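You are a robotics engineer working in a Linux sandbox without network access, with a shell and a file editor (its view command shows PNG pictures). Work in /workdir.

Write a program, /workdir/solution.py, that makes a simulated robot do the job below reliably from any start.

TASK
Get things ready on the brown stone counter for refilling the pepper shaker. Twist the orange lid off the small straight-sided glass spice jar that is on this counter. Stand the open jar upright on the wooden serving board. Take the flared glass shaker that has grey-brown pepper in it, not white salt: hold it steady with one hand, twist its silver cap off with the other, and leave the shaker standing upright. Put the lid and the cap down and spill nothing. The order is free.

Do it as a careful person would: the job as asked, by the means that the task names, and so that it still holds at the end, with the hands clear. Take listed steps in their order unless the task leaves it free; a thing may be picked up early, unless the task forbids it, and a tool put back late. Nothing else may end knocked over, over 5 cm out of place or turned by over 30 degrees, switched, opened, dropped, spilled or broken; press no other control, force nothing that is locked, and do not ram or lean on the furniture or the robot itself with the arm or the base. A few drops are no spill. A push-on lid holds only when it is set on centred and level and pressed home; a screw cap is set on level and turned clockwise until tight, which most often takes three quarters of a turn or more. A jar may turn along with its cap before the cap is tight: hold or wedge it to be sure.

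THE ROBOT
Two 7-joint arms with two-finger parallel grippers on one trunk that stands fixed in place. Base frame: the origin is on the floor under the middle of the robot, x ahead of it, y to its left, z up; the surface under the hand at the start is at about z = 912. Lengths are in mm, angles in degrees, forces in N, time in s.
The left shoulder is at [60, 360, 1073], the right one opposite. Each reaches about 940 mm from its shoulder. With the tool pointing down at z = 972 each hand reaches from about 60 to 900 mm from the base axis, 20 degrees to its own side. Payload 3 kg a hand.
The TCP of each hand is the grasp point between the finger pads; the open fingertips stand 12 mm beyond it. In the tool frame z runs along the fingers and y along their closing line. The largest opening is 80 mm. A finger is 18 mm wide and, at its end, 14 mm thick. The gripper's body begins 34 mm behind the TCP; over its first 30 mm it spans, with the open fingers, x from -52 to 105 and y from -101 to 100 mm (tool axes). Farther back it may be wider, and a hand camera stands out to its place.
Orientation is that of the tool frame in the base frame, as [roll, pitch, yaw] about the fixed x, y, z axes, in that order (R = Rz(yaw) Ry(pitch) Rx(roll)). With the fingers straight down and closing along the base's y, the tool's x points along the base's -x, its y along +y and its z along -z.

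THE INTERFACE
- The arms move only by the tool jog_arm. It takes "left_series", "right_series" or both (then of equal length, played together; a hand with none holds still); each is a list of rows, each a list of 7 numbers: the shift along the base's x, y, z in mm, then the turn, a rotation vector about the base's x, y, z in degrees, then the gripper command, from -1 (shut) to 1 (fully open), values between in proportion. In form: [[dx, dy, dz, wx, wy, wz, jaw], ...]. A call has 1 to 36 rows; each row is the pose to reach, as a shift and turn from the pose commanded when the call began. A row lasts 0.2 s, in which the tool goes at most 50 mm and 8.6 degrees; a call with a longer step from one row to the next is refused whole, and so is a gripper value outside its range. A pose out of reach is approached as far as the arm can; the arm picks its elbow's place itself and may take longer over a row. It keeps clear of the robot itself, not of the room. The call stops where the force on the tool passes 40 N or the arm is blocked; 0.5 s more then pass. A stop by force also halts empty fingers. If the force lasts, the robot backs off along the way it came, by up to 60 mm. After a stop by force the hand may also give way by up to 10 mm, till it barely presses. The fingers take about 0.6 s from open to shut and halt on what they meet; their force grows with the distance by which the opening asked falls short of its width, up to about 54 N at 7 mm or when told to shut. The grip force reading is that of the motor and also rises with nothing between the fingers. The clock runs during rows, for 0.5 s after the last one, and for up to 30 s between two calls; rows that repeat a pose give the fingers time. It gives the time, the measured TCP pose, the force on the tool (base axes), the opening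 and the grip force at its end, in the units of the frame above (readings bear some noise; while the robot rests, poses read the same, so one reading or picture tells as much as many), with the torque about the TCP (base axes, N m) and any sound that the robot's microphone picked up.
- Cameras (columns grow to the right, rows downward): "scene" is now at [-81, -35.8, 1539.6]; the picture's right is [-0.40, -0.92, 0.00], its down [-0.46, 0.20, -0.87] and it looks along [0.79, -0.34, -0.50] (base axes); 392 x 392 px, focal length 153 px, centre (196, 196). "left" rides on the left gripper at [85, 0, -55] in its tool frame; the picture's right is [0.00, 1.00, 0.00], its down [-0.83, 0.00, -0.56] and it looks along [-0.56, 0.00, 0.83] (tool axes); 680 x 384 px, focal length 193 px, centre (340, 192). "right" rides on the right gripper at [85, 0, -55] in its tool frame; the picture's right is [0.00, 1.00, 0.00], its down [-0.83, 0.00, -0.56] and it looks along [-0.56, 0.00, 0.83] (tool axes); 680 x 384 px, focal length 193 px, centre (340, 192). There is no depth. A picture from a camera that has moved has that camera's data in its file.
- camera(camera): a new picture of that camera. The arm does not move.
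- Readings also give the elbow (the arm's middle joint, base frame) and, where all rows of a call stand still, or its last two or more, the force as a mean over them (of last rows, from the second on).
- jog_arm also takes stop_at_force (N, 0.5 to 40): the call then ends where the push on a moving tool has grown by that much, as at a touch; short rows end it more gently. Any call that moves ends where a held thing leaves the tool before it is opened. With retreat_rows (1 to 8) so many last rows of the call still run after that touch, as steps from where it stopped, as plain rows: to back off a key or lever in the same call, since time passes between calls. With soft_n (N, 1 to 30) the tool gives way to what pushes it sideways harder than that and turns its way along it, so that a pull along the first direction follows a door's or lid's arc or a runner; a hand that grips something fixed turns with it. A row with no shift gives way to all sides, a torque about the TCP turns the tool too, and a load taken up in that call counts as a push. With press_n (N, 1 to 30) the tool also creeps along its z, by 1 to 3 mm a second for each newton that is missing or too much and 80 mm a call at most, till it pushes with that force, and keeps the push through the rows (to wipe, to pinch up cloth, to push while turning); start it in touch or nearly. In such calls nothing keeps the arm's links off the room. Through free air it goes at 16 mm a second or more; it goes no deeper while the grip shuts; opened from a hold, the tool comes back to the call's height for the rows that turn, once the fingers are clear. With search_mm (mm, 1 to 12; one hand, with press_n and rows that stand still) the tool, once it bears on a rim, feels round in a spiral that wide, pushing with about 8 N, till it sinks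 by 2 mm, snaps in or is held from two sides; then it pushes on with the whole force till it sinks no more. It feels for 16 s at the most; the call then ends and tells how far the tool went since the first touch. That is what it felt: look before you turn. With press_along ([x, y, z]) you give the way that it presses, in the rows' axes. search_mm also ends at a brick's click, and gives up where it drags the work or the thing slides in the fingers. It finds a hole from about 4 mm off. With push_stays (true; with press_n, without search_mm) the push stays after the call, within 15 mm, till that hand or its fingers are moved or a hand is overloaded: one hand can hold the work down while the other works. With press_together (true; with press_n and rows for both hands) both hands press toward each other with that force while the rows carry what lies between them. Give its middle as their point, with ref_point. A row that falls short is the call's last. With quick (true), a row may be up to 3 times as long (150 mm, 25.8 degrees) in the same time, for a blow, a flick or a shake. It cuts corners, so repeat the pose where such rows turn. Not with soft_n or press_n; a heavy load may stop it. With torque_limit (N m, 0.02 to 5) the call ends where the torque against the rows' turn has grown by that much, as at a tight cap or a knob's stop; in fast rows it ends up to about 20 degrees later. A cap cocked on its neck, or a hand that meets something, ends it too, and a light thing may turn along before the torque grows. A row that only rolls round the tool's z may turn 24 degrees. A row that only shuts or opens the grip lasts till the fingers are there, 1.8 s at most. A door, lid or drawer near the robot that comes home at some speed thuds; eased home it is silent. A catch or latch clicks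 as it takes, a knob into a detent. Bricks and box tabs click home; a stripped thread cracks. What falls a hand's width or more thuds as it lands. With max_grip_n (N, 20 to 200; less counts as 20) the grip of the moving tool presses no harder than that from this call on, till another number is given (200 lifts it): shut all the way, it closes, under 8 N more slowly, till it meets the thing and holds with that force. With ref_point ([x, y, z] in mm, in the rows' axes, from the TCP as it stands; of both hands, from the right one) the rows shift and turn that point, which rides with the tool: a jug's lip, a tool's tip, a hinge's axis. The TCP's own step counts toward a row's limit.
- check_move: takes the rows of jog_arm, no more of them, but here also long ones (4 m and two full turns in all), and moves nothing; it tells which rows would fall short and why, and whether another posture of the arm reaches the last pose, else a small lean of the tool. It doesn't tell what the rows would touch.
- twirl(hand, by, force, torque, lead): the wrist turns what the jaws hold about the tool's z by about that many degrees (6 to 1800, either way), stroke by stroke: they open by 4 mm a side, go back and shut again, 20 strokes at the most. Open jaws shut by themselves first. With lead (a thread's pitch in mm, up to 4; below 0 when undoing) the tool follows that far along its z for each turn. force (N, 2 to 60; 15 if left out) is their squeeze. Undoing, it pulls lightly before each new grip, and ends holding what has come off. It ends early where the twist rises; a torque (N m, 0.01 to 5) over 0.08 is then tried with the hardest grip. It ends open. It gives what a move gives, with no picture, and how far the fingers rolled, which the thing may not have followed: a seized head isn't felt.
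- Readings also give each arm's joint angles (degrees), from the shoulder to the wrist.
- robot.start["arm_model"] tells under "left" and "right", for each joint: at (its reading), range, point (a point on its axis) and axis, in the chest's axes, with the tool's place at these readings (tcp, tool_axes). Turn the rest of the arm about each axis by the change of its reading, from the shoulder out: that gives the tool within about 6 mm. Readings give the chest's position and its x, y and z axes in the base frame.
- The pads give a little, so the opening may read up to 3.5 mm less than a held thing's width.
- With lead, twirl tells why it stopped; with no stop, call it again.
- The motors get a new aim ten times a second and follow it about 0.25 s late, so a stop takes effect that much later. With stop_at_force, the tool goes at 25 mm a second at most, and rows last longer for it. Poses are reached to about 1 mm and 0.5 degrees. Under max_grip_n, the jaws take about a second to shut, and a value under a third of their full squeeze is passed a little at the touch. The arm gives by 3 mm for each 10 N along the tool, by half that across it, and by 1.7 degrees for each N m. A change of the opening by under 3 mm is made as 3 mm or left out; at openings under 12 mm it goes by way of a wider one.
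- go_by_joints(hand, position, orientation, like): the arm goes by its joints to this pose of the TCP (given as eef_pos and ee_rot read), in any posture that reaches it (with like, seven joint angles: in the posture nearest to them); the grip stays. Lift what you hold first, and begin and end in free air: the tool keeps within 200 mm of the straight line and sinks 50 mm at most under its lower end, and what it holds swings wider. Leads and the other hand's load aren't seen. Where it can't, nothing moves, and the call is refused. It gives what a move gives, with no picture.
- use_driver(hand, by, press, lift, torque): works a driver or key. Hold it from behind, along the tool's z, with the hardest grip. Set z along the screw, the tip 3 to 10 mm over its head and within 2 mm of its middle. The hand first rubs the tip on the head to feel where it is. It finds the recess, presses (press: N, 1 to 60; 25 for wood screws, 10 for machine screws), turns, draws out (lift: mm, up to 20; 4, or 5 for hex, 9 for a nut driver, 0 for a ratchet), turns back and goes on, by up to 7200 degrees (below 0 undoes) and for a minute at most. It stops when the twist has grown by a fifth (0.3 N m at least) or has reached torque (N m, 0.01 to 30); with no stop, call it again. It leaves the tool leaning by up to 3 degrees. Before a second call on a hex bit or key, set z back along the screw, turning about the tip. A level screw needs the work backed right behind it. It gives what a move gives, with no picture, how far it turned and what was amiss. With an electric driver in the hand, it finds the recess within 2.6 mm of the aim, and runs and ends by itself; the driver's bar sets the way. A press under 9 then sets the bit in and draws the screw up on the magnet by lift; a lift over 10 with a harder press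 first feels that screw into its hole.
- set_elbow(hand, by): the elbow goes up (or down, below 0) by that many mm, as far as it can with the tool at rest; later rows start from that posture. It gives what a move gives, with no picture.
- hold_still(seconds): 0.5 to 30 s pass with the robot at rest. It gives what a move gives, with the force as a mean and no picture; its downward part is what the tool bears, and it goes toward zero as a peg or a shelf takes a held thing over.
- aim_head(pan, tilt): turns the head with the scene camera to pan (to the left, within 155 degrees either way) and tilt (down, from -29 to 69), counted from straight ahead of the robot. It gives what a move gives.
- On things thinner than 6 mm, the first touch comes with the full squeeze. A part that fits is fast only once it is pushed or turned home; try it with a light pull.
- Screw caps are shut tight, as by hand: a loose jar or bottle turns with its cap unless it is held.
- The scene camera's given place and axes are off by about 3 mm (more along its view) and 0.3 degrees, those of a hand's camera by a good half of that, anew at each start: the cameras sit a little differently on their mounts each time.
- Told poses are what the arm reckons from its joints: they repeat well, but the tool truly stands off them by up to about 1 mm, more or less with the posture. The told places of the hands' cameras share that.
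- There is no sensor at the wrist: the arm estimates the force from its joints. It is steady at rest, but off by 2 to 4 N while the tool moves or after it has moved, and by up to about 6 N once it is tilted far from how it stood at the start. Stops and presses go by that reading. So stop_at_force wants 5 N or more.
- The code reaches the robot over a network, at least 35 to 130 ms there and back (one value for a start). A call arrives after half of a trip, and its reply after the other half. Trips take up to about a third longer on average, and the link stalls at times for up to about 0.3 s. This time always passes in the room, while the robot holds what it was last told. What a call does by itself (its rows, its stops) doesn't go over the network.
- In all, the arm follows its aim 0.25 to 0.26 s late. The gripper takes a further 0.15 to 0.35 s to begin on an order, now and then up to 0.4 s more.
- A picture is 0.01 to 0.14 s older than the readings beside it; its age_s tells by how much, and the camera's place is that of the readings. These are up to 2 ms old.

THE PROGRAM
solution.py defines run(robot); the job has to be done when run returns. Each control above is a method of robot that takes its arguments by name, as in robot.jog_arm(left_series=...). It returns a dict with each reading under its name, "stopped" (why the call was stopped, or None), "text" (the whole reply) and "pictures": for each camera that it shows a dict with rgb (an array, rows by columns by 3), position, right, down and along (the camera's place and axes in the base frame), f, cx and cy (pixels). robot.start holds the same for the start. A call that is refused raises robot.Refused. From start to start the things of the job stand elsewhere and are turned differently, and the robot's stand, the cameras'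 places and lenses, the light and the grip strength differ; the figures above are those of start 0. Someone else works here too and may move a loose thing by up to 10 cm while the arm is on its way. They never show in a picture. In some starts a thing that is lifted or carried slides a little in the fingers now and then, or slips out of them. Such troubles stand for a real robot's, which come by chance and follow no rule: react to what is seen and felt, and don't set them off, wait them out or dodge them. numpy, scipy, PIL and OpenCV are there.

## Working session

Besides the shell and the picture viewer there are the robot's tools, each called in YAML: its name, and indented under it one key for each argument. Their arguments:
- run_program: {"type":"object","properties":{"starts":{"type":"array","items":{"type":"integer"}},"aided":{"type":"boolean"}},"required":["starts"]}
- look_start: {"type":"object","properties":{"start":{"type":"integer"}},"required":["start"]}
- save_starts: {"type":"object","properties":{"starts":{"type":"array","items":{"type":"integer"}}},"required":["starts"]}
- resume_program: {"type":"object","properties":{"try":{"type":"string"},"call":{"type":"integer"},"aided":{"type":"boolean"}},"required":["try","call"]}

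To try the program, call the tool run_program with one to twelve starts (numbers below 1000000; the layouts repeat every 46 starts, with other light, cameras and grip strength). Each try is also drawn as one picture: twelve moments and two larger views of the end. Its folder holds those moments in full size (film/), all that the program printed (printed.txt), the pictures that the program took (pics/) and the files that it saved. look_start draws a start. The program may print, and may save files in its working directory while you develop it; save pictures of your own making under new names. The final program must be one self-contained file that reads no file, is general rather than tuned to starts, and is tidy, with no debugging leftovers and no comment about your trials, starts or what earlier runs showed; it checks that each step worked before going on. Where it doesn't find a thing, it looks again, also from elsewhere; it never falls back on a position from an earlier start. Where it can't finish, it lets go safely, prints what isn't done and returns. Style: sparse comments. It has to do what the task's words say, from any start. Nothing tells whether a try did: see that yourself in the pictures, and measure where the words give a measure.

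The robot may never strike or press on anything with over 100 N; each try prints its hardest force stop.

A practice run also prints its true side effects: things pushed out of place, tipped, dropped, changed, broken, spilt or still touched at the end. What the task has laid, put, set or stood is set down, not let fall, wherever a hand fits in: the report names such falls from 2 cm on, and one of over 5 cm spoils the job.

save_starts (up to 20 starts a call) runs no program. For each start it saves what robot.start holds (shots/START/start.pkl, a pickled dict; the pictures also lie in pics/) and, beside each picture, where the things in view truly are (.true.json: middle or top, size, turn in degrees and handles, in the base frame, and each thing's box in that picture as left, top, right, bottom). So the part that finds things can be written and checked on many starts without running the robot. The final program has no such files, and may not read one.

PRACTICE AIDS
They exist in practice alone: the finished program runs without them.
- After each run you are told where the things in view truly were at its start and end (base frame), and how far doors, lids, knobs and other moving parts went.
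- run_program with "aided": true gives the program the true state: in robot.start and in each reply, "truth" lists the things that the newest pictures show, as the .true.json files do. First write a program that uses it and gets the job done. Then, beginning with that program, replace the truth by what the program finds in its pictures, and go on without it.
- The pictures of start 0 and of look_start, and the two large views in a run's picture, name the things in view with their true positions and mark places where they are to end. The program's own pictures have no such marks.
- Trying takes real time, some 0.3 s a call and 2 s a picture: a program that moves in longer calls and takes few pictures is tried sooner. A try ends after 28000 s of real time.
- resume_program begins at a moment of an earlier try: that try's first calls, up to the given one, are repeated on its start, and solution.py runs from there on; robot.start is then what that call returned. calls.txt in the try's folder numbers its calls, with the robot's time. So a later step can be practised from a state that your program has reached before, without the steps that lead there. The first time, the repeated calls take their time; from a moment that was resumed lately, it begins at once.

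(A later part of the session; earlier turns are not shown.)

```bash
cd /workdir/dev; ls; wc -l p1.py p2.py p3.py p4.py; cat p1.py
```

```text
A
base.py
c1.py
c2.py
c3.py
common.py
crop.py
e_edge.py
e_ready.py
e_slip.py
e_slip2.py
h1.py
kin.py
lay.py
laymap.py
lg.sh
m1.png
m2.png
m3.png
mont.py
mouths.py
mp.py
o1.png
o1.py
p1.py
p2.py
p3.py
p4.py
s1.py
s2.py
scan.py
scan2.py
scan3.py
scan4.py
scan5.py
scenes.py
slides.py
slips.py
surveys.py
sv.py
synth.py
t1.py
tb.py
tbd.py
tbd2.py
tbd3.py
tm0.py
to.py
to2.py
to3.py
tp.py
tp2.py
tp3.py
tq.py
tv.py
tv2.py
tv3.py
tv4.py
tv5.py
v1.py
vm.py
  358 p1.py
  265 p2.py
  444 p3.py
   62 p4.py
 1129 total
"""Open the spice jar and the pepper shaker.

The right hand's camera maps the counter by stereo. The right hand brings each vessel to the counter's
front edge, where the left hand holds it while the top is unscrewed and laid down; then the right hand
stands it in its place. Everything is carried just above the surface, so that a slip does little harm.
"""
from dataclasses import dataclass

import cv2
import numpy as np
from scipy import ndimage
from scipy.sparse import csgraph, csr_matrix
from scipy.spatial.transform import Rotation

COUNTER = 912.0
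BOARD = COUNTER + 20
BOARD_SIZE = np.array([290.0, 162.0])
CELL = 5.0
ORIGIN = np.array([150.0, -950.0, COUNTER])
SHAPE = (180, 230, 100)
GRID = ORIGIN[:2] + CELL * np.moveaxis(np.indices(SHAPE[:2]), 0, -1)
UP = np.array([0.0, 0.0, 1.0])


@dataclass(frozen=True)
class Thing:
    """Sizes in mm. It is gripped `grip` above its foot, where it is `width` wide."""
    name: str
    top: str
    radius: float
    height: float
    grip: float
    width: float


@dataclass(frozen=True)
class Vessel:
    shut: Thing
    open: Thing
    cover: Thing
    barrel: float


JAR = Vessel(Thing("spice jar", "orange", 21.5, 103.0, 80.0, 42.0),
             Thing("open spice jar", "mouth", 21.5, 100.0, 80.0, 42.0),
             Thing("lid", "orange", 19.0, 18.0, 15.5, 38.0), 42.0)
SHAKER = Vessel(Thing("pepper shaker", "holes", 28.5, 102.4, 98.0, 40.5),
                Thing("open pepper shaker", "mouth", 28.5, 100.0, 92.0, 33.3),
                Thing("cap", "holes", 20.5, 15.0, 12.5, 40.5), 55.4)
COVERS = (JAR.cover, SHAKER.cover)


class Trouble(Exception):
    pass


def at_height(xy, z):
    xy = np.asarray(xy, float)[..., :2]
    return np.concatenate([xy, np.broadcast_to(z, xy.shape[:-1])[..., None]], -1)


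def ring(radius, count):
    angles = np.arange(count) * 2 * np.pi / count
    return radius * np.stack([np.cos(angles), np.sin(angles), 0 * angles], -1)


def length(v):
    return np.linalg.norm(v, axis=-1)


def blur(image, sigma):
    return cv2.GaussianBlur(image.astype(np.float32), (0, 0), sigma)


# Pictures

def unblocked():
    """Pixels of a hand camera that the open gripper leaves free."""
    mask = np.ones((384, 680), np.uint8)
    mask[332:] = 0
    finger = np.array([(222, 234), (276, 234), (276, 298), (228, 340), (116, 340)])
    cv2.fillPoly(mask, [finger, finger * [-1, 1] + [680, 0]], 0)
    return mask


UNBLOCKED = unblocked()


@dataclass
class View:
    image: np.ndarray
    position: np.ndarray
    axes: np.ndarray
    lens: np.ndarray

    @classmethod
    def of(cls, picture, shift=0.0):
        u, _, vt = np.linalg.svd([picture[k] for k in ("right", "down", "along")])
        lens = [[picture["f"], 0, picture["cx"] - 0.5], [0, picture["f"], picture["cy"] - 0.5], [0, 0, 1]]
        return cls(np.asarray(picture["rgb"], np.uint8), np.add(picture["position"], shift), u @ vt, np.array(lens))

    def project(self, points):
        q = (points - self.position) @ (self.lens @ self.axes).T
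        return q[..., :2] / np.maximum(q[..., 2:], 1e-3), q[..., 2]

    def rays(self, pixels):
        return at_height(pixels, 1.0) @ np.linalg.inv(self.lens @ self.axes).T

    def colours(self, points):
        """Colours at a 2D array of points; NaN where the picture doesn't show them."""
        pixels = np.clip(self.project(points)[0], -9, 999).astype(np.float32)
        rgb = cv2.remap(self.image.astype(np.float32), pixels, None, cv2.INTER_LINEAR, borderMode=cv2.BORDER_REPLICATE)
        rgb[cv2.remap(UNBLOCKED, pixels, None, cv2.INTER_NEAREST) == 0] = np.nan
        return rgb


def crossing(origins, directions):
    """The point nearest to all of these lines."""
    across = [np.eye(3) - np.outer(d, d) / (d @ d) for d in directions]
    return np.linalg.solve(sum(across), sum(m @ o for m, o in zip(across, origins)))


def mount_error(view, tcp, axes):
    """How far the camera sits from its told place (tool axes), by the corners of the open finger pads."""
    grey = blur(view.image.mean(2), 0.8)
    tried = np.mgrid[218:246:0.125, 260:284:0.125].reshape(2, -1).T
    corners, rays = [], []
    for side in (-1, 1):
        def brightness(q):
            return ndimage.map_coordinates(grey, [q[..., 1] - 0.5, 339.5 + side * (340 - q[..., 0])], order=1)

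        score = 0
        for edge in np.array([(11.6, -26.5), (11.2, 20.2)]):
            line = tried[:, None] + np.linspace(0.15, 0.9, 12)[:, None] * edge
            step = 1.2 * np.array([abs(edge[1]), -edge[0] * np.sign(edge[1])]) / length(edge)
            score = score + np.sqrt(np.maximum((brightness(line - step) - brightness(line + step)).mean(1), 0))
        u, v = tried[score.argmax()]
        corners.append(tcp + axes @ [11.1, 47.0 * side, -7.1])
        rays.append(view.rays([339.5 + side * (340 - u), v - 0.5]))
    error = axes.T @ (crossing(corners, rays) - view.position)
    return error if length(error) < 9 else np.zeros(3)


def depth_view(a, b, span=112):
    """Depths from two pictures taken side by side."""
    if (b.position - a.position) @ a.axes[0] < 0:
        a, b = b, a
    base = b.position - a.position
    down = np.cross(a.axes[2], base)
    axes = np.array([v / length(v) for v in (base, down, np.cross(base, down))])
    images, masks = [], []
    for view in (a, b):
        warp = a.lens @ axes @ np.linalg.inv(view.lens @ view.axes)
        image = cv2.warpPerspective(view.image, warp, (680, 384), borderMode=cv2.BORDER_REPLICATE)
        images.append(cv2.copyMakeBorder(image, 0, 0, span, 0, cv2.BORDER_CONSTANT))
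        masks.append(cv2.warpPerspective(UNBLOCKED, warp, (680, 384), flags=cv2.INTER_NEAREST) > 0)
    matcher = cv2.StereoSGBM_create(0, span, 5, P1=600, P2=2400, disp12MaxDiff=1, uniquenessRatio=10,
                                    speckleWindowSize=40, speckleRange=1, mode=cv2.STEREO_SGBM_MODE_SGBM_3WAY)
    shift = matcher.compute(*images)[:, span:] / 16
    rows, columns = np.indices(shift.shape)
    partner = np.round(columns - shift).astype(int)
    good = (shift > 1) & (partner >= 0) & masks[0] & masks[1][rows, partner.clip(0, 679)]
    return View(np.where(good, a.lens[0, 0] * length(base) / np.maximum(shift, 1), np.nan), a.position, axes, a.lens)


def cloud(sweeps):
    """Points above the floor on which several picture pairs agree."""
    depths = [depth_view(a, b) for sweep in sweeps for a, b in zip(sweep, sweep[1:])]
    pixels = np.moveaxis(np.indices((680, 384)), 0, -1)[::2, ::2]
    points = np.concatenate([(d.position + d.rays(pixels) * d.image.T[::2, ::2, None]).reshape(-1, 3) for d in depths])
    low = ORIGIN - [0, 0, 12]
    points = points[((points > low) & (points < low + CELL * (np.array(SHAPE) - 1))).all(1)]
    points = points[np.unique(np.ravel_multi_index(((points - low) // 3).astype(int).T, (500,) * 3), return_index=True)[1]]
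    agree, beyond = np.zeros((2, len(points)))
    for d in depths:
        uv, z = d.project(points)
        seen = np.flatnonzero(((uv > 0) & (uv < [679, 383])).all(1))
        u, v = np.round(uv[seen]).astype(int).T
        gap = (d.image[v, u] - z[seen]) / (4 + z[seen] ** 2 / 25000)
        agree[seen] += abs(gap) < 1
        beyond[seen] += gap > 1
    return points[(agree >= 2) & (agree > 0.6 * beyond)]


def cell_of(points):
    index = np.round((points - ORIGIN[:points.shape[-1]]) / CELL).astype(int)
    return tuple(index[..., k].clip(0, SHAPE[k] - 1) for k in range(points.shape[-1]))


def height_map(sweeps):
    points, heights = cloud(sweeps), np.zeros(SHAPE[:2])
    np.maximum.at(heights, cell_of(points[:, :2]), points[:, 2])
    return ndimage.grey_opening(heights, 2)


def consensus(views, points):
    """The median of what the pictures show at these points."""
    stack = np.sort([view.colours(points) for view in views], 0)
    count = np.isfinite(stack).sum(0, keepdims=True)
    return np.nan_to_num(np.take_along_axis(stack, np.maximum(count - 1, 0) // 2, 0)[0])


def square(half, step):
    count = round(half / step)
    return step * np.moveaxis(np.indices((2 * count + 1,) * 2) - count, 0, -1)


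def best_match(feature, models, step):
    """Offset from the middle and correlation of the best of the models."""
    scores = np.max([cv2.matchTemplate(feature, m.astype(np.float32), cv2.TM_CCOEFF_NORMED) for m in models], 0)
    best = np.array(np.unravel_index(scores.argmax(), scores.shape))
    return at_height(step * (best - len(scores) // 2), 0.0), float(scores.max())


def orangeness(rgb, stone):
    """How orange a colour is, with the stone's colour taking out the camera's cast."""
    r, g, b = np.moveaxis(rgb / stone + 0.1, -1, 0)
    return (r + g - 2 * b) / (r + g + b)


def inset(mask):
    return CELL * (ndimage.distance_transform_edt(mask) - 0.5)


def board_outline(wood):
    """The rectangle of the board's size that fits the wood best."""
    def depth(offsets, angle):
        c, s = np.cos(angle), np.sin(angle)
        return (BOARD_SIZE / 2 - abs(offsets @ [[c, -s], [s, c]])).min(-1)

    def fit(angle):
        inside = depth(square(185, CELL), angle)
        model = (inside / CELL * 2).clip(-1, 1) * (inside > -20)
        return cv2.filter2D(np.float32(wood), -1, model, borderType=cv2.BORDER_CONSTANT)

    angles = np.radians(np.arange(0, 180, 1.5))
    scores = np.array([fit(angle) for angle in angles])
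    if scores.max() < 0.3 * BOARD_SIZE.prod() / CELL ** 2:
        raise Trouble("the serving board isn't to be found")
    turn, *middle = np.unravel_index(scores.argmax(), scores.shape)
    return depth(GRID - GRID[tuple(middle)], angles[turn]) > 0


def inner_corner(heights):
    """Where the counter's front edge meets its wing on the right."""
    covered = ndimage.binary_opening(heights > 0, iterations=2)
    front = np.median(GRID[covered.argmax(0), 0, 0][abs(GRID[0, :, 1] + 250) < 190]) + CELL / 2
    wing = covered[abs(GRID[:, 0, 0] - front + 35) < 15] & (GRID[0, :, 1] < -300)
    return np.array([front, np.median([GRID[0, row, 1].max(initial=-950) for row in wing])])


def wooden(rgb, stone):
    r, g, b = np.moveaxis(rgb / stone + 0.05, -1, 0)
    return r > 1.45 * b


class Scene:
    """What stands on the counter. `plank` is the board's outline, `wood` the part of it that is bare."""

    def __init__(self, views, heights):
        self.views, self.heights = views, heights
        level = ndimage.binary_closing((heights > 0) & (heights < COUNTER + 16))
        low, high = self.plan(COUNTER), self.plan(BOARD)
        self.colour = np.median(low[level & (abs(GRID[..., 1] + 300) < 250)], 0)
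        wood = ndimage.binary_opening(wooden(low, self.colour) & wooden(high, self.colour))
        self.plank = board_outline(wood)
        self.wood = wood & self.plank

    def plan(self, z):
        fine = consensus(self.views, at_height(cv2.resize(GRID, None, fx=2, fy=2), z))
        return cv2.resize(fine, SHAPE[1::-1], interpolation=cv2.INTER_AREA)

    def level(self, point):
        return BOARD if self.plank[cell_of(point[:2])] else COUNTER

    def uprights(self):
        """Tops of the slim things that stand about as tall as a jar."""
        heights = self.heights
        peak = ndimage.median_filter(heights, 5)
        around = length(square(50, CELL))
        drop = peak - ndimage.percentile_filter(heights, 65, footprint=abs(around - 46) < 4)
        labels, count = ndimage.label((abs(peak - COUNTER - 108) < 26) & (drop > 45))
        tops = []
        for k in range(1, count + 1):
            top = (labels == k) & (peak > peak[labels == k].max() - 10)
            if top.sum() >= 12:
                tops.append(at_height(GRID[top].mean(0), np.median(peak[top])))
        return tops

    def humps(self):
        """Middles of the things on the counter that are about as large as a lid."""
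        labels, count = ndimage.label(ndimage.binary_opening(self.heights > COUNTER + 13, iterations=2))
        blobs = [labels == k for k in range(1, count + 1)]
        return [GRID[b].mean(0) for b in blobs if 25 < b.sum() < 150 and self.heights[b].max() < COUNTER + 55]

    def identify(self, top):
        """Which shut vessel the upright thing is, if any, and how round its top looks."""
        def cost(view):
            sight = top + np.linspace(0.15, 1, 60)[:, None] * (view.position - top)
            hidden = (tall[cell_of(sight[:, :2])] > sight[:, 2]).any()
            return length(view.position - top) + 300 * hidden + 999 * np.isnan(view.colours(top[None, None])).any()

        tall = ndimage.maximum_filter(self.heights, 7)
        near = sorted(self.views, key=cost)[:11]
        grey = np.log(consensus(near, top + at_height(square(38, 1), 0.0)).mean(2) + 10)
        roundness = best_match(blur(grey, 1), [blur(length(square(28, 1)) < 20, 1.5)], 1)[1]
        cover, filling = (np.median(consensus(near, (top - down * UP + ring(8, 12))[None])[0], 0) for down in (0, 78))
        if orangeness(cover, self.colour) > 0.3:
            return JAR.shut, roundness
        peppery = 0.8 < (filling / self.colour).mean() < 2.0
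        return SHAKER.shut if peppery and roundness > 0.55 else None, roundness

    def find(self, thing):
        """Tops of all that may be this thing."""
        if thing in COVERS:
            return [at_height(spot, COUNTER + thing.height) for spot in self.humps()]
        tops = [at_height(top, self.level(top) + thing.height) for top in self.uprights()]
        if thing.top == "mouth":
            return tops
        found = [(roundness, k) for k, (kind, roundness) in enumerate(map(self.identify, tops)) if kind is thing]
        return [tops[max(found)[1]]] if found else []


def locate(views, thing, guess, stone, reach):
    """The middle of a thing's top on the level of the guess, and how well it matches."""
    step, half = 0.4, {"orange": 42, "holes": 12.4, "mouth": 19.2}[thing.top]
    spots = square(half, step)
    points = guess + at_height(square(half + reach, step), 0.0)
    rgb = np.ma.masked_invalid([view.colours(points) for view in views]).mean(0).filled(np.nan)
    hidden = np.isnan(rgb[..., 0])
    if hidden[len(rgb) // 2, len(rgb) // 2]:
        return guess, 0.0
    rgb = rgb[tuple(ndimage.distance_transform_edt(hidden, return_distances=False, return_indices=True))]
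    grey = np.log(rgb.mean(2) + 10)

    def detail(image):
        return blur(image, 1.7) - blur(image, 6)

    def orientation(vectors, floor):
        doubled = (vectors @ [1, 1j]) ** 2 / (length(vectors) ** 2 + floor ** 2 + 1e-12)
        return np.dstack([doubled.real, doubled.imag]).astype(np.float32)

    if thing.top == "orange":
        feature = detail(np.maximum(rgb / stone @ [1, 1, -2], 0))
        sight = views[0].position - guess
        shares = [depth / (sight[2] + depth) for depth in np.linspace(1, 17.5, 7)]
        discs = [((19 * (1 - s) - length(spots - s * sight[:2])) / step + 0.5).clip(0, 1) for s in shares]
        models = [detail(np.max(discs, 0))]
    elif thing.top == "holes":
        feature = detail(-grey)
        patterns = [[(0, 0), *ring(8.7, 72)[first::12, :2]] for first in range(12)]
        models = [detail(sum(length(spots - hole) < 1.3 for hole in pattern)) for pattern in patterns]
    else:
        slopes = np.dstack(np.gradient(blur(grey, 1.5)))
        feature = orientation(slopes, 2 * np.median(length(slopes)))
        models = [orientation(spots, 0) * np.exp(-((length(spots) - 15.6) / 1.8) ** 2)[..., None]]
    offset, score = best_match(feature, models, step)
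    return guess + offset, score
```

```bash
cd /workdir/dev; cat p2.py
```

```text
# Planning. A pose is x, y, z, yaw, tilt; the last two count from the hand's usual orientation.

POINTING_DOWN = np.diag([-1.0, 1.0, -1.0])
POINTING_RIGHT = np.array([[0.0, 1.0, 0.0], [0.0, 0.0, -1.0], [-1.0, 0.0, 0.0]])
RIGHT_SHOULDER = np.array([60.0, -360.0, 1073.0])
CABINET_BOTTOM = COUNTER + 475
STOVE = 485.0
MARGIN = 28.0
HOVER_HEIGHT = COUNTER + 148
SURVEY_HEIGHT = COUNTER + 318
HAND_LEVELS = np.array([HOVER_HEIGHT, COUNTER + 175, COUNTER + 240, SURVEY_HEIGHT])
FOOT_LEVELS = COUNTER + np.array([7.0, 36.0, 66.0, 112.0])


def pose_at(point, yaw=0.0, tilt=0.0):
    return np.array([*point, yaw, tilt], float)


def at_level(poses, z):
    return poses + (z - poses[..., 2])[..., None] * [0, 0, 1, 0, 0]


def raised(poses, by):
    return at_level(poses, poses[..., 2] + by)


def between(a, b, count):
    return a[..., None, :] + (b - a)[..., None, :] * (np.arange(count)[:, None] + 0.5) / count


def span(a, b):
    return length((b - a) * [1, 1, 1, 1.5, 3])


def azimuth(points):
    return np.degrees(np.arctan2(points[..., 1] - RIGHT_SHOULDER[1], points[..., 0] - RIGHT_SHOULDER[0]))


def turning(poses):
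    (cy, ct), (sy, st) = (np.moveaxis(f(np.radians(poses[..., 3:])), -1, 0) for f in (np.cos, np.sin))
    return np.stack([cy * ct, -sy, cy * st, sy * ct, cy, sy * st, -st, 0 * st, ct], -1).reshape(st.shape + (3, 3))


def hand_balls(opening):
    """The gripper, its camera and the wrist as balls (x, y, z, radius) in tool axes."""
    balls = [(0, y, z, 23) for y in range(-84, 85, 28) for z in (-55, -92)]
    balls += [(-38, 0, -64, 21), (95, 0, -66, 23), (60, 0, -84, 12), (0, -70, -138, 27)]
    balls += [(0, 0, z, 46) for z in (-150, -200, -250)]
    balls += [(0, side * (opening / 2 + out), z, r)
              for side in (-1, 1) for out, z, r in ((7, 3, 10), (10, -12, 11), (15, -27, 14))]
    return np.array(balls, float)


def placed(balls, poses, usual):
    return poses[..., None, :3] + balls[:, :3] @ np.swapaxes(turning(poses) @ usual, -1, -2)


def forearm(poses):
    """Middles of 52 mm balls along the right forearm, with the elbow up."""
    along = -turning(poses)[..., 2]
    flange = poses[..., :3] - 207 * along
    back = at_height(RIGHT_SHOULDER - flange, 0.0)
    back /= length(back)[..., None] + 1e-9
    offset = back - along * (back * along).sum(-1, keepdims=True)
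    wrist = flange + 88 * offset / (length(offset)[..., None] + 1e-9)
    far = length(RIGHT_SHOULDER - wrist)[..., None]
    bend = np.arccos(((393 ** 2 + far ** 2 - 327 ** 2) / (2 * 393 * far)).clip(-1, 1))
    slope = np.arcsin((RIGHT_SHOULDER - wrist)[..., 2:] / far) + 0.8 * bend
    rising, side = back * np.cos(slope) + UP * np.sin(slope), np.cross(back, UP)
    return np.stack([wrist + up * rising + out * side for up in (0, 70, 140) for out in (0, 70)], -2)


def reserve(poses, wrists):
    """How far the right arm stays inside its reach and its joints' ranges, scaled like a gap."""
    twist = poses[..., 3] - azimuth(poses)
    near, far = length(poses[..., :2] - RIGHT_SHOULDER[:2]), length(wrists - RIGHT_SHOULDER)
    return 2 * np.min([twist + 98, 152 - twist, near - 228, 698 - far], 0)


def distance_to(mask):
    return cv2.distanceTransform(np.uint8(~mask), cv2.DIST_L2, 0)


class Space:
    """Distances to whatever stands on the counter or hangs above it."""

    def __init__(self, heights, scene, corner):
        x, y = np.moveaxis(GRID - corner, -1, 0)
        cabinets = (x > 348) | (x - y > 392) | (y < -335) | (np.hypot(x - 305, y + 55) < 48)
        flat = np.array([distance_to((heights > max(z, COUNTER + 16)) | (cabinets & (z >= CABINET_BOTTOM)))
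                         for z in COUNTER + CELL * np.arange(SHAPE[2])]).clip(0, 20) ** 2
        squares = flat.copy()
        for k in range(1, 18):
            np.minimum(squares[k:], flat[:-k] + k * k, out=squares[k:])
            np.minimum(squares[:-k], flat[k:] + k * k, out=squares[:-k])
        self.distance = np.moveaxis(CELL * np.sqrt(squares), 0, -1)

        ground = np.where(heights > COUNTER + 16, heights, COUNTER)
        ground[scene.plank] = np.maximum(ground[scene.plank], BOARD)
        ground[(distance_to(scene.plank) < 4) & (ground > COUNTER) & (ground < BOARD + 14)] = BOARD
        doubtful = inset(scene.plank) > 12
        ground[doubtful] = np.maximum(ground[doubtful], BOARD + 28)
        bare = scene.wood & (heights < BOARD + 28)
        ground[bare] = BOARD
        ground[((x < 0) & (y > 0)) | (y > STOVE)] = np.inf
        self.free = {COUNTER: inset((ground == COUNTER) & (heights > 0)), BOARD: inset(bare)}
        self.passage = np.dstack([inset(ground <= foot - 6) for foot in FOOT_LEVELS])
        self.landing = np.where(inset(scene.plank) > 15, BOARD, COUNTER)

    def at(self, points):
        return self.distance[cell_of(points)]

    def gaps(self, poses, opening, load=None):
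        """Free room round each part of the right arm and its load."""
        balls, arm = hand_balls(opening), forearm(poses)
        gaps = [self.at(placed(balls, poses, POINTING_DOWN)) - balls[:, 3], self.at(arm) - 52,
                np.minimum(reserve(poses, arm[..., 0, :]), MARGIN)[..., None]]
        if load is not None:
            level = np.maximum(np.searchsorted(FOOT_LEVELS, poses[..., 2] - load.grip + 0.5) - 1, 0)
            gaps += 3 * [self.passage[(*cell_of(poses[..., :2]), level)][..., None] - load.radius + 10]
        return np.concatenate(gaps, -1)

    def room(self, poses, opening, load=None):
        return self.gaps(poses, opening, load).min(-1)

    def toll(self, poses, opening, load=None):
        """The cost of a millimetre of way: it rises near things, and with how far a load could fall."""
        gaps = self.gaps(poses, opening, load)
        tight = np.maximum(MARGIN - gaps, 0)
        toll = 1 + (tight * tight * tight).sum(-1) / 300 + 2000 * (gaps.min(-1) < 4)
        if load is None:
            return toll
        return toll + ((poses[..., 2] - load.grip - self.landing[cell_of(poses[..., :2])]) / 14) ** 2


class Roadmap:
    """The cheapest ways from a pose through a lattice of poses. A load stays upright."""

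    def __init__(self, space, start, tilt, opening, load=None):
        self.space, self.hand = space, (opening, load)
        levels, step = (HAND_LEVELS, 20.0) if load is None else (FOOT_LEVELS + load.grip, 12.0)
        self.axes = [np.arange(270, 900, step), np.arange(-790, 0, step), levels,
                     np.arange(-90.0, 151, 15), np.unique(np.round([start[4], tilt], -1))]
        self.start = self.lifted(start)
        poses = np.stack(np.meshgrid(*self.axes, indexing="ij"), -1)
        tolls = np.array([space.toll(part, *self.hand) for part in poses]).ravel()
        index = np.arange(tolls.size).reshape(poses.shape[:-1])
        pairs = [(index[:-1, :-1], index[1:, 1:]), (index[:-1, 1:], index[1:, :-1])]
        pairs += [(np.delete(index, -1, axis), np.delete(index, 0, axis)) for axis in range(5)]
        a, b = (np.concatenate([pair[k].ravel() for pair in pairs]) for k in (0, 1))
        self.poses = poses.reshape(-1, 5)
        prices = span(self.poses[a], self.poses[b]) * (tolls[a] + tolls[b]) / 2
        self.costs, self.before = csgraph.dijkstra(csr_matrix((prices, (a, b)), (tolls.size,) * 2), directed=False,
                                                   indices=self.node(self.start), return_predecessors=True)

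    def lifted(self, poses):
        """A load travels on the next level above where it stands."""
        if self.hand[1] is None:
            return poses
        return at_level(poses, self.axes[2][np.searchsorted(self.axes[2][:-1], poses[..., 2] + 1)])

    def node(self, poses):
        nearest = [abs(poses[..., k, None] - axis).argmin(-1) for k, axis in enumerate(self.axes)]
        return np.ravel_multi_index(nearest, [len(axis) for axis in self.axes])

    def cost(self, goals):
        return self.costs[self.node(self.lifted(goals))]

    def price(self, a, b):
        return span(a, b) * self.space.toll(between(a, b, 40), *self.hand).mean(-1)

    def way(self, goal):
        """The corners of the way to the goal, from the start on."""
        path = [self.lifted(goal)]
        node = self.node(path[0])
        while node >= 0:
            path.append(self.poses[node])
            node = self.before[node]
        path = np.array([self.start, *path[::-1]])
        totals = np.append(0, self.price(path[:-1], path[1:]).cumsum())
        kept = [0]
        while kept[-1] < len(path) - 1:
            k = kept[-1]
            worthwhile = self.price(path[k], path[k + 1:]) <= 1.02 * (totals[k + 1:] - totals[k]) + 1
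            kept.append(k + 1 + np.flatnonzero(worthwhile).max())
        path = path[kept]
        least = min(3, self.space.room(path[[0, -1]], *self.hand).min() - 4)
        if self.space.room(between(path[:-1], path[1:], 60), *self.hand).min() < least:
            raise Trouble("there is no clear way for the hand")
        return path


# Moving

class Hand:
    def __init__(self, robot, side, usual, readings):
        self.robot, self.side, self.usual, self.readings = robot, side, usual, readings
        self.opening = 80.0
        self.settle()

    def read(self, name):
        return np.array(self.readings[f"{self.side}_{name}"], float)

    def measured_axes(self):
        return Rotation.from_euler("xyz", self.read("ee_rot"), degrees=True).as_matrix()

    def settle(self):
        """Take the measured pose as the commanded one."""
        self.axes = self.measured_axes()
        turn = self.axes @ self.usual.T
        yaw, tilt = np.degrees(np.arctan2([-turn[0, 1], -turn[2, 0]], [turn[1, 1], turn[2, 2]]))
        self.pose = pose_at(self.read("eef_pos"), (yaw + 150) % 360 - 150, tilt)

    def play(self, poses, **options):
        """Run through poses, one a row; false if the hand was stopped or fell short."""
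        while len(poses):
            count = min(36, 1 + int((abs(poses[1:, 3] - self.pose[3]) < 165).cumprod().sum()))
            part, poses = poses[:count], poses[count:]
            axes = turning(part) @ self.usual
            turns = Rotation.from_matrix(axes @ self.axes.T).as_rotvec(degrees=True)
            rows = np.c_[part[:, :3] - self.pose[:3], turns, np.full(count, self.opening / 40 - 1)]
            self.readings.update(self.robot.jog_arm(**{f"{self.side}_series": rows.tolist()}, **options))
            self.pose, self.axes = part[-1].copy(), axes[-1]
            short = (length(self.read("eef_pos") - self.pose[:3]) > 9
                     or Rotation.from_matrix(self.measured_axes() @ self.axes.T).magnitude() > 0.1)
            if self.readings["stopped"] or short:
                self.settle()
                return False
            if self.side == "right":
                self.raise_elbow()
        return True

    def raise_elbow(self):
        """Undo a sideways swing of the elbow, which the planner doesn't allow for."""
        hand, elbow = (self.read(name) - RIGHT_SHOULDER for name in ("eef_pos", "elbow"))
        if abs(np.cross(hand, elbow)[2]) > 105 * length(hand[:2]):
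            self.readings.update(self.robot.set_elbow(hand=self.side, by=300))

    def go(self, *goals, step=40.0, rest=0):
        """Ease from goal to goal, by at most `step` mm a row."""
        rows, here = [], self.pose
        for goal in goals:
            count = int(np.ceil(1.5 * max(length(goal[:3] - here[:3]) / step, length(goal[3:] - here[3:]) / 7.5, 0.1)))
            t = np.arange(1, count + 1)[:, None] / count
            rows += list(here + (goal - here) * t * t * (3 - 2 * t))
            here = goal
        if not self.play(np.array(rows + rest * [here])):
            raise Trouble(f"the {self.side} hand was held up")

    def creep(self, goal, step=5.0, force=10.0):
        """Go slowly until something is touched; true if nothing was."""
        count = max(1, int(np.ceil(span(self.pose, goal) / step)))
        return self.play(np.linspace(self.pose, goal, count + 1)[1:], stop_at_force=force)

    def grip(self, opening):
        self.opening = opening
        self.play(np.array([self.pose] * 3))

    def loaded(self):
        return self.opening == 0 and self.read("width") > 10

    def holds(self, width, slack=3.0):
        return self.opening == 0 and abs(self.read("width") - width) < slack
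```

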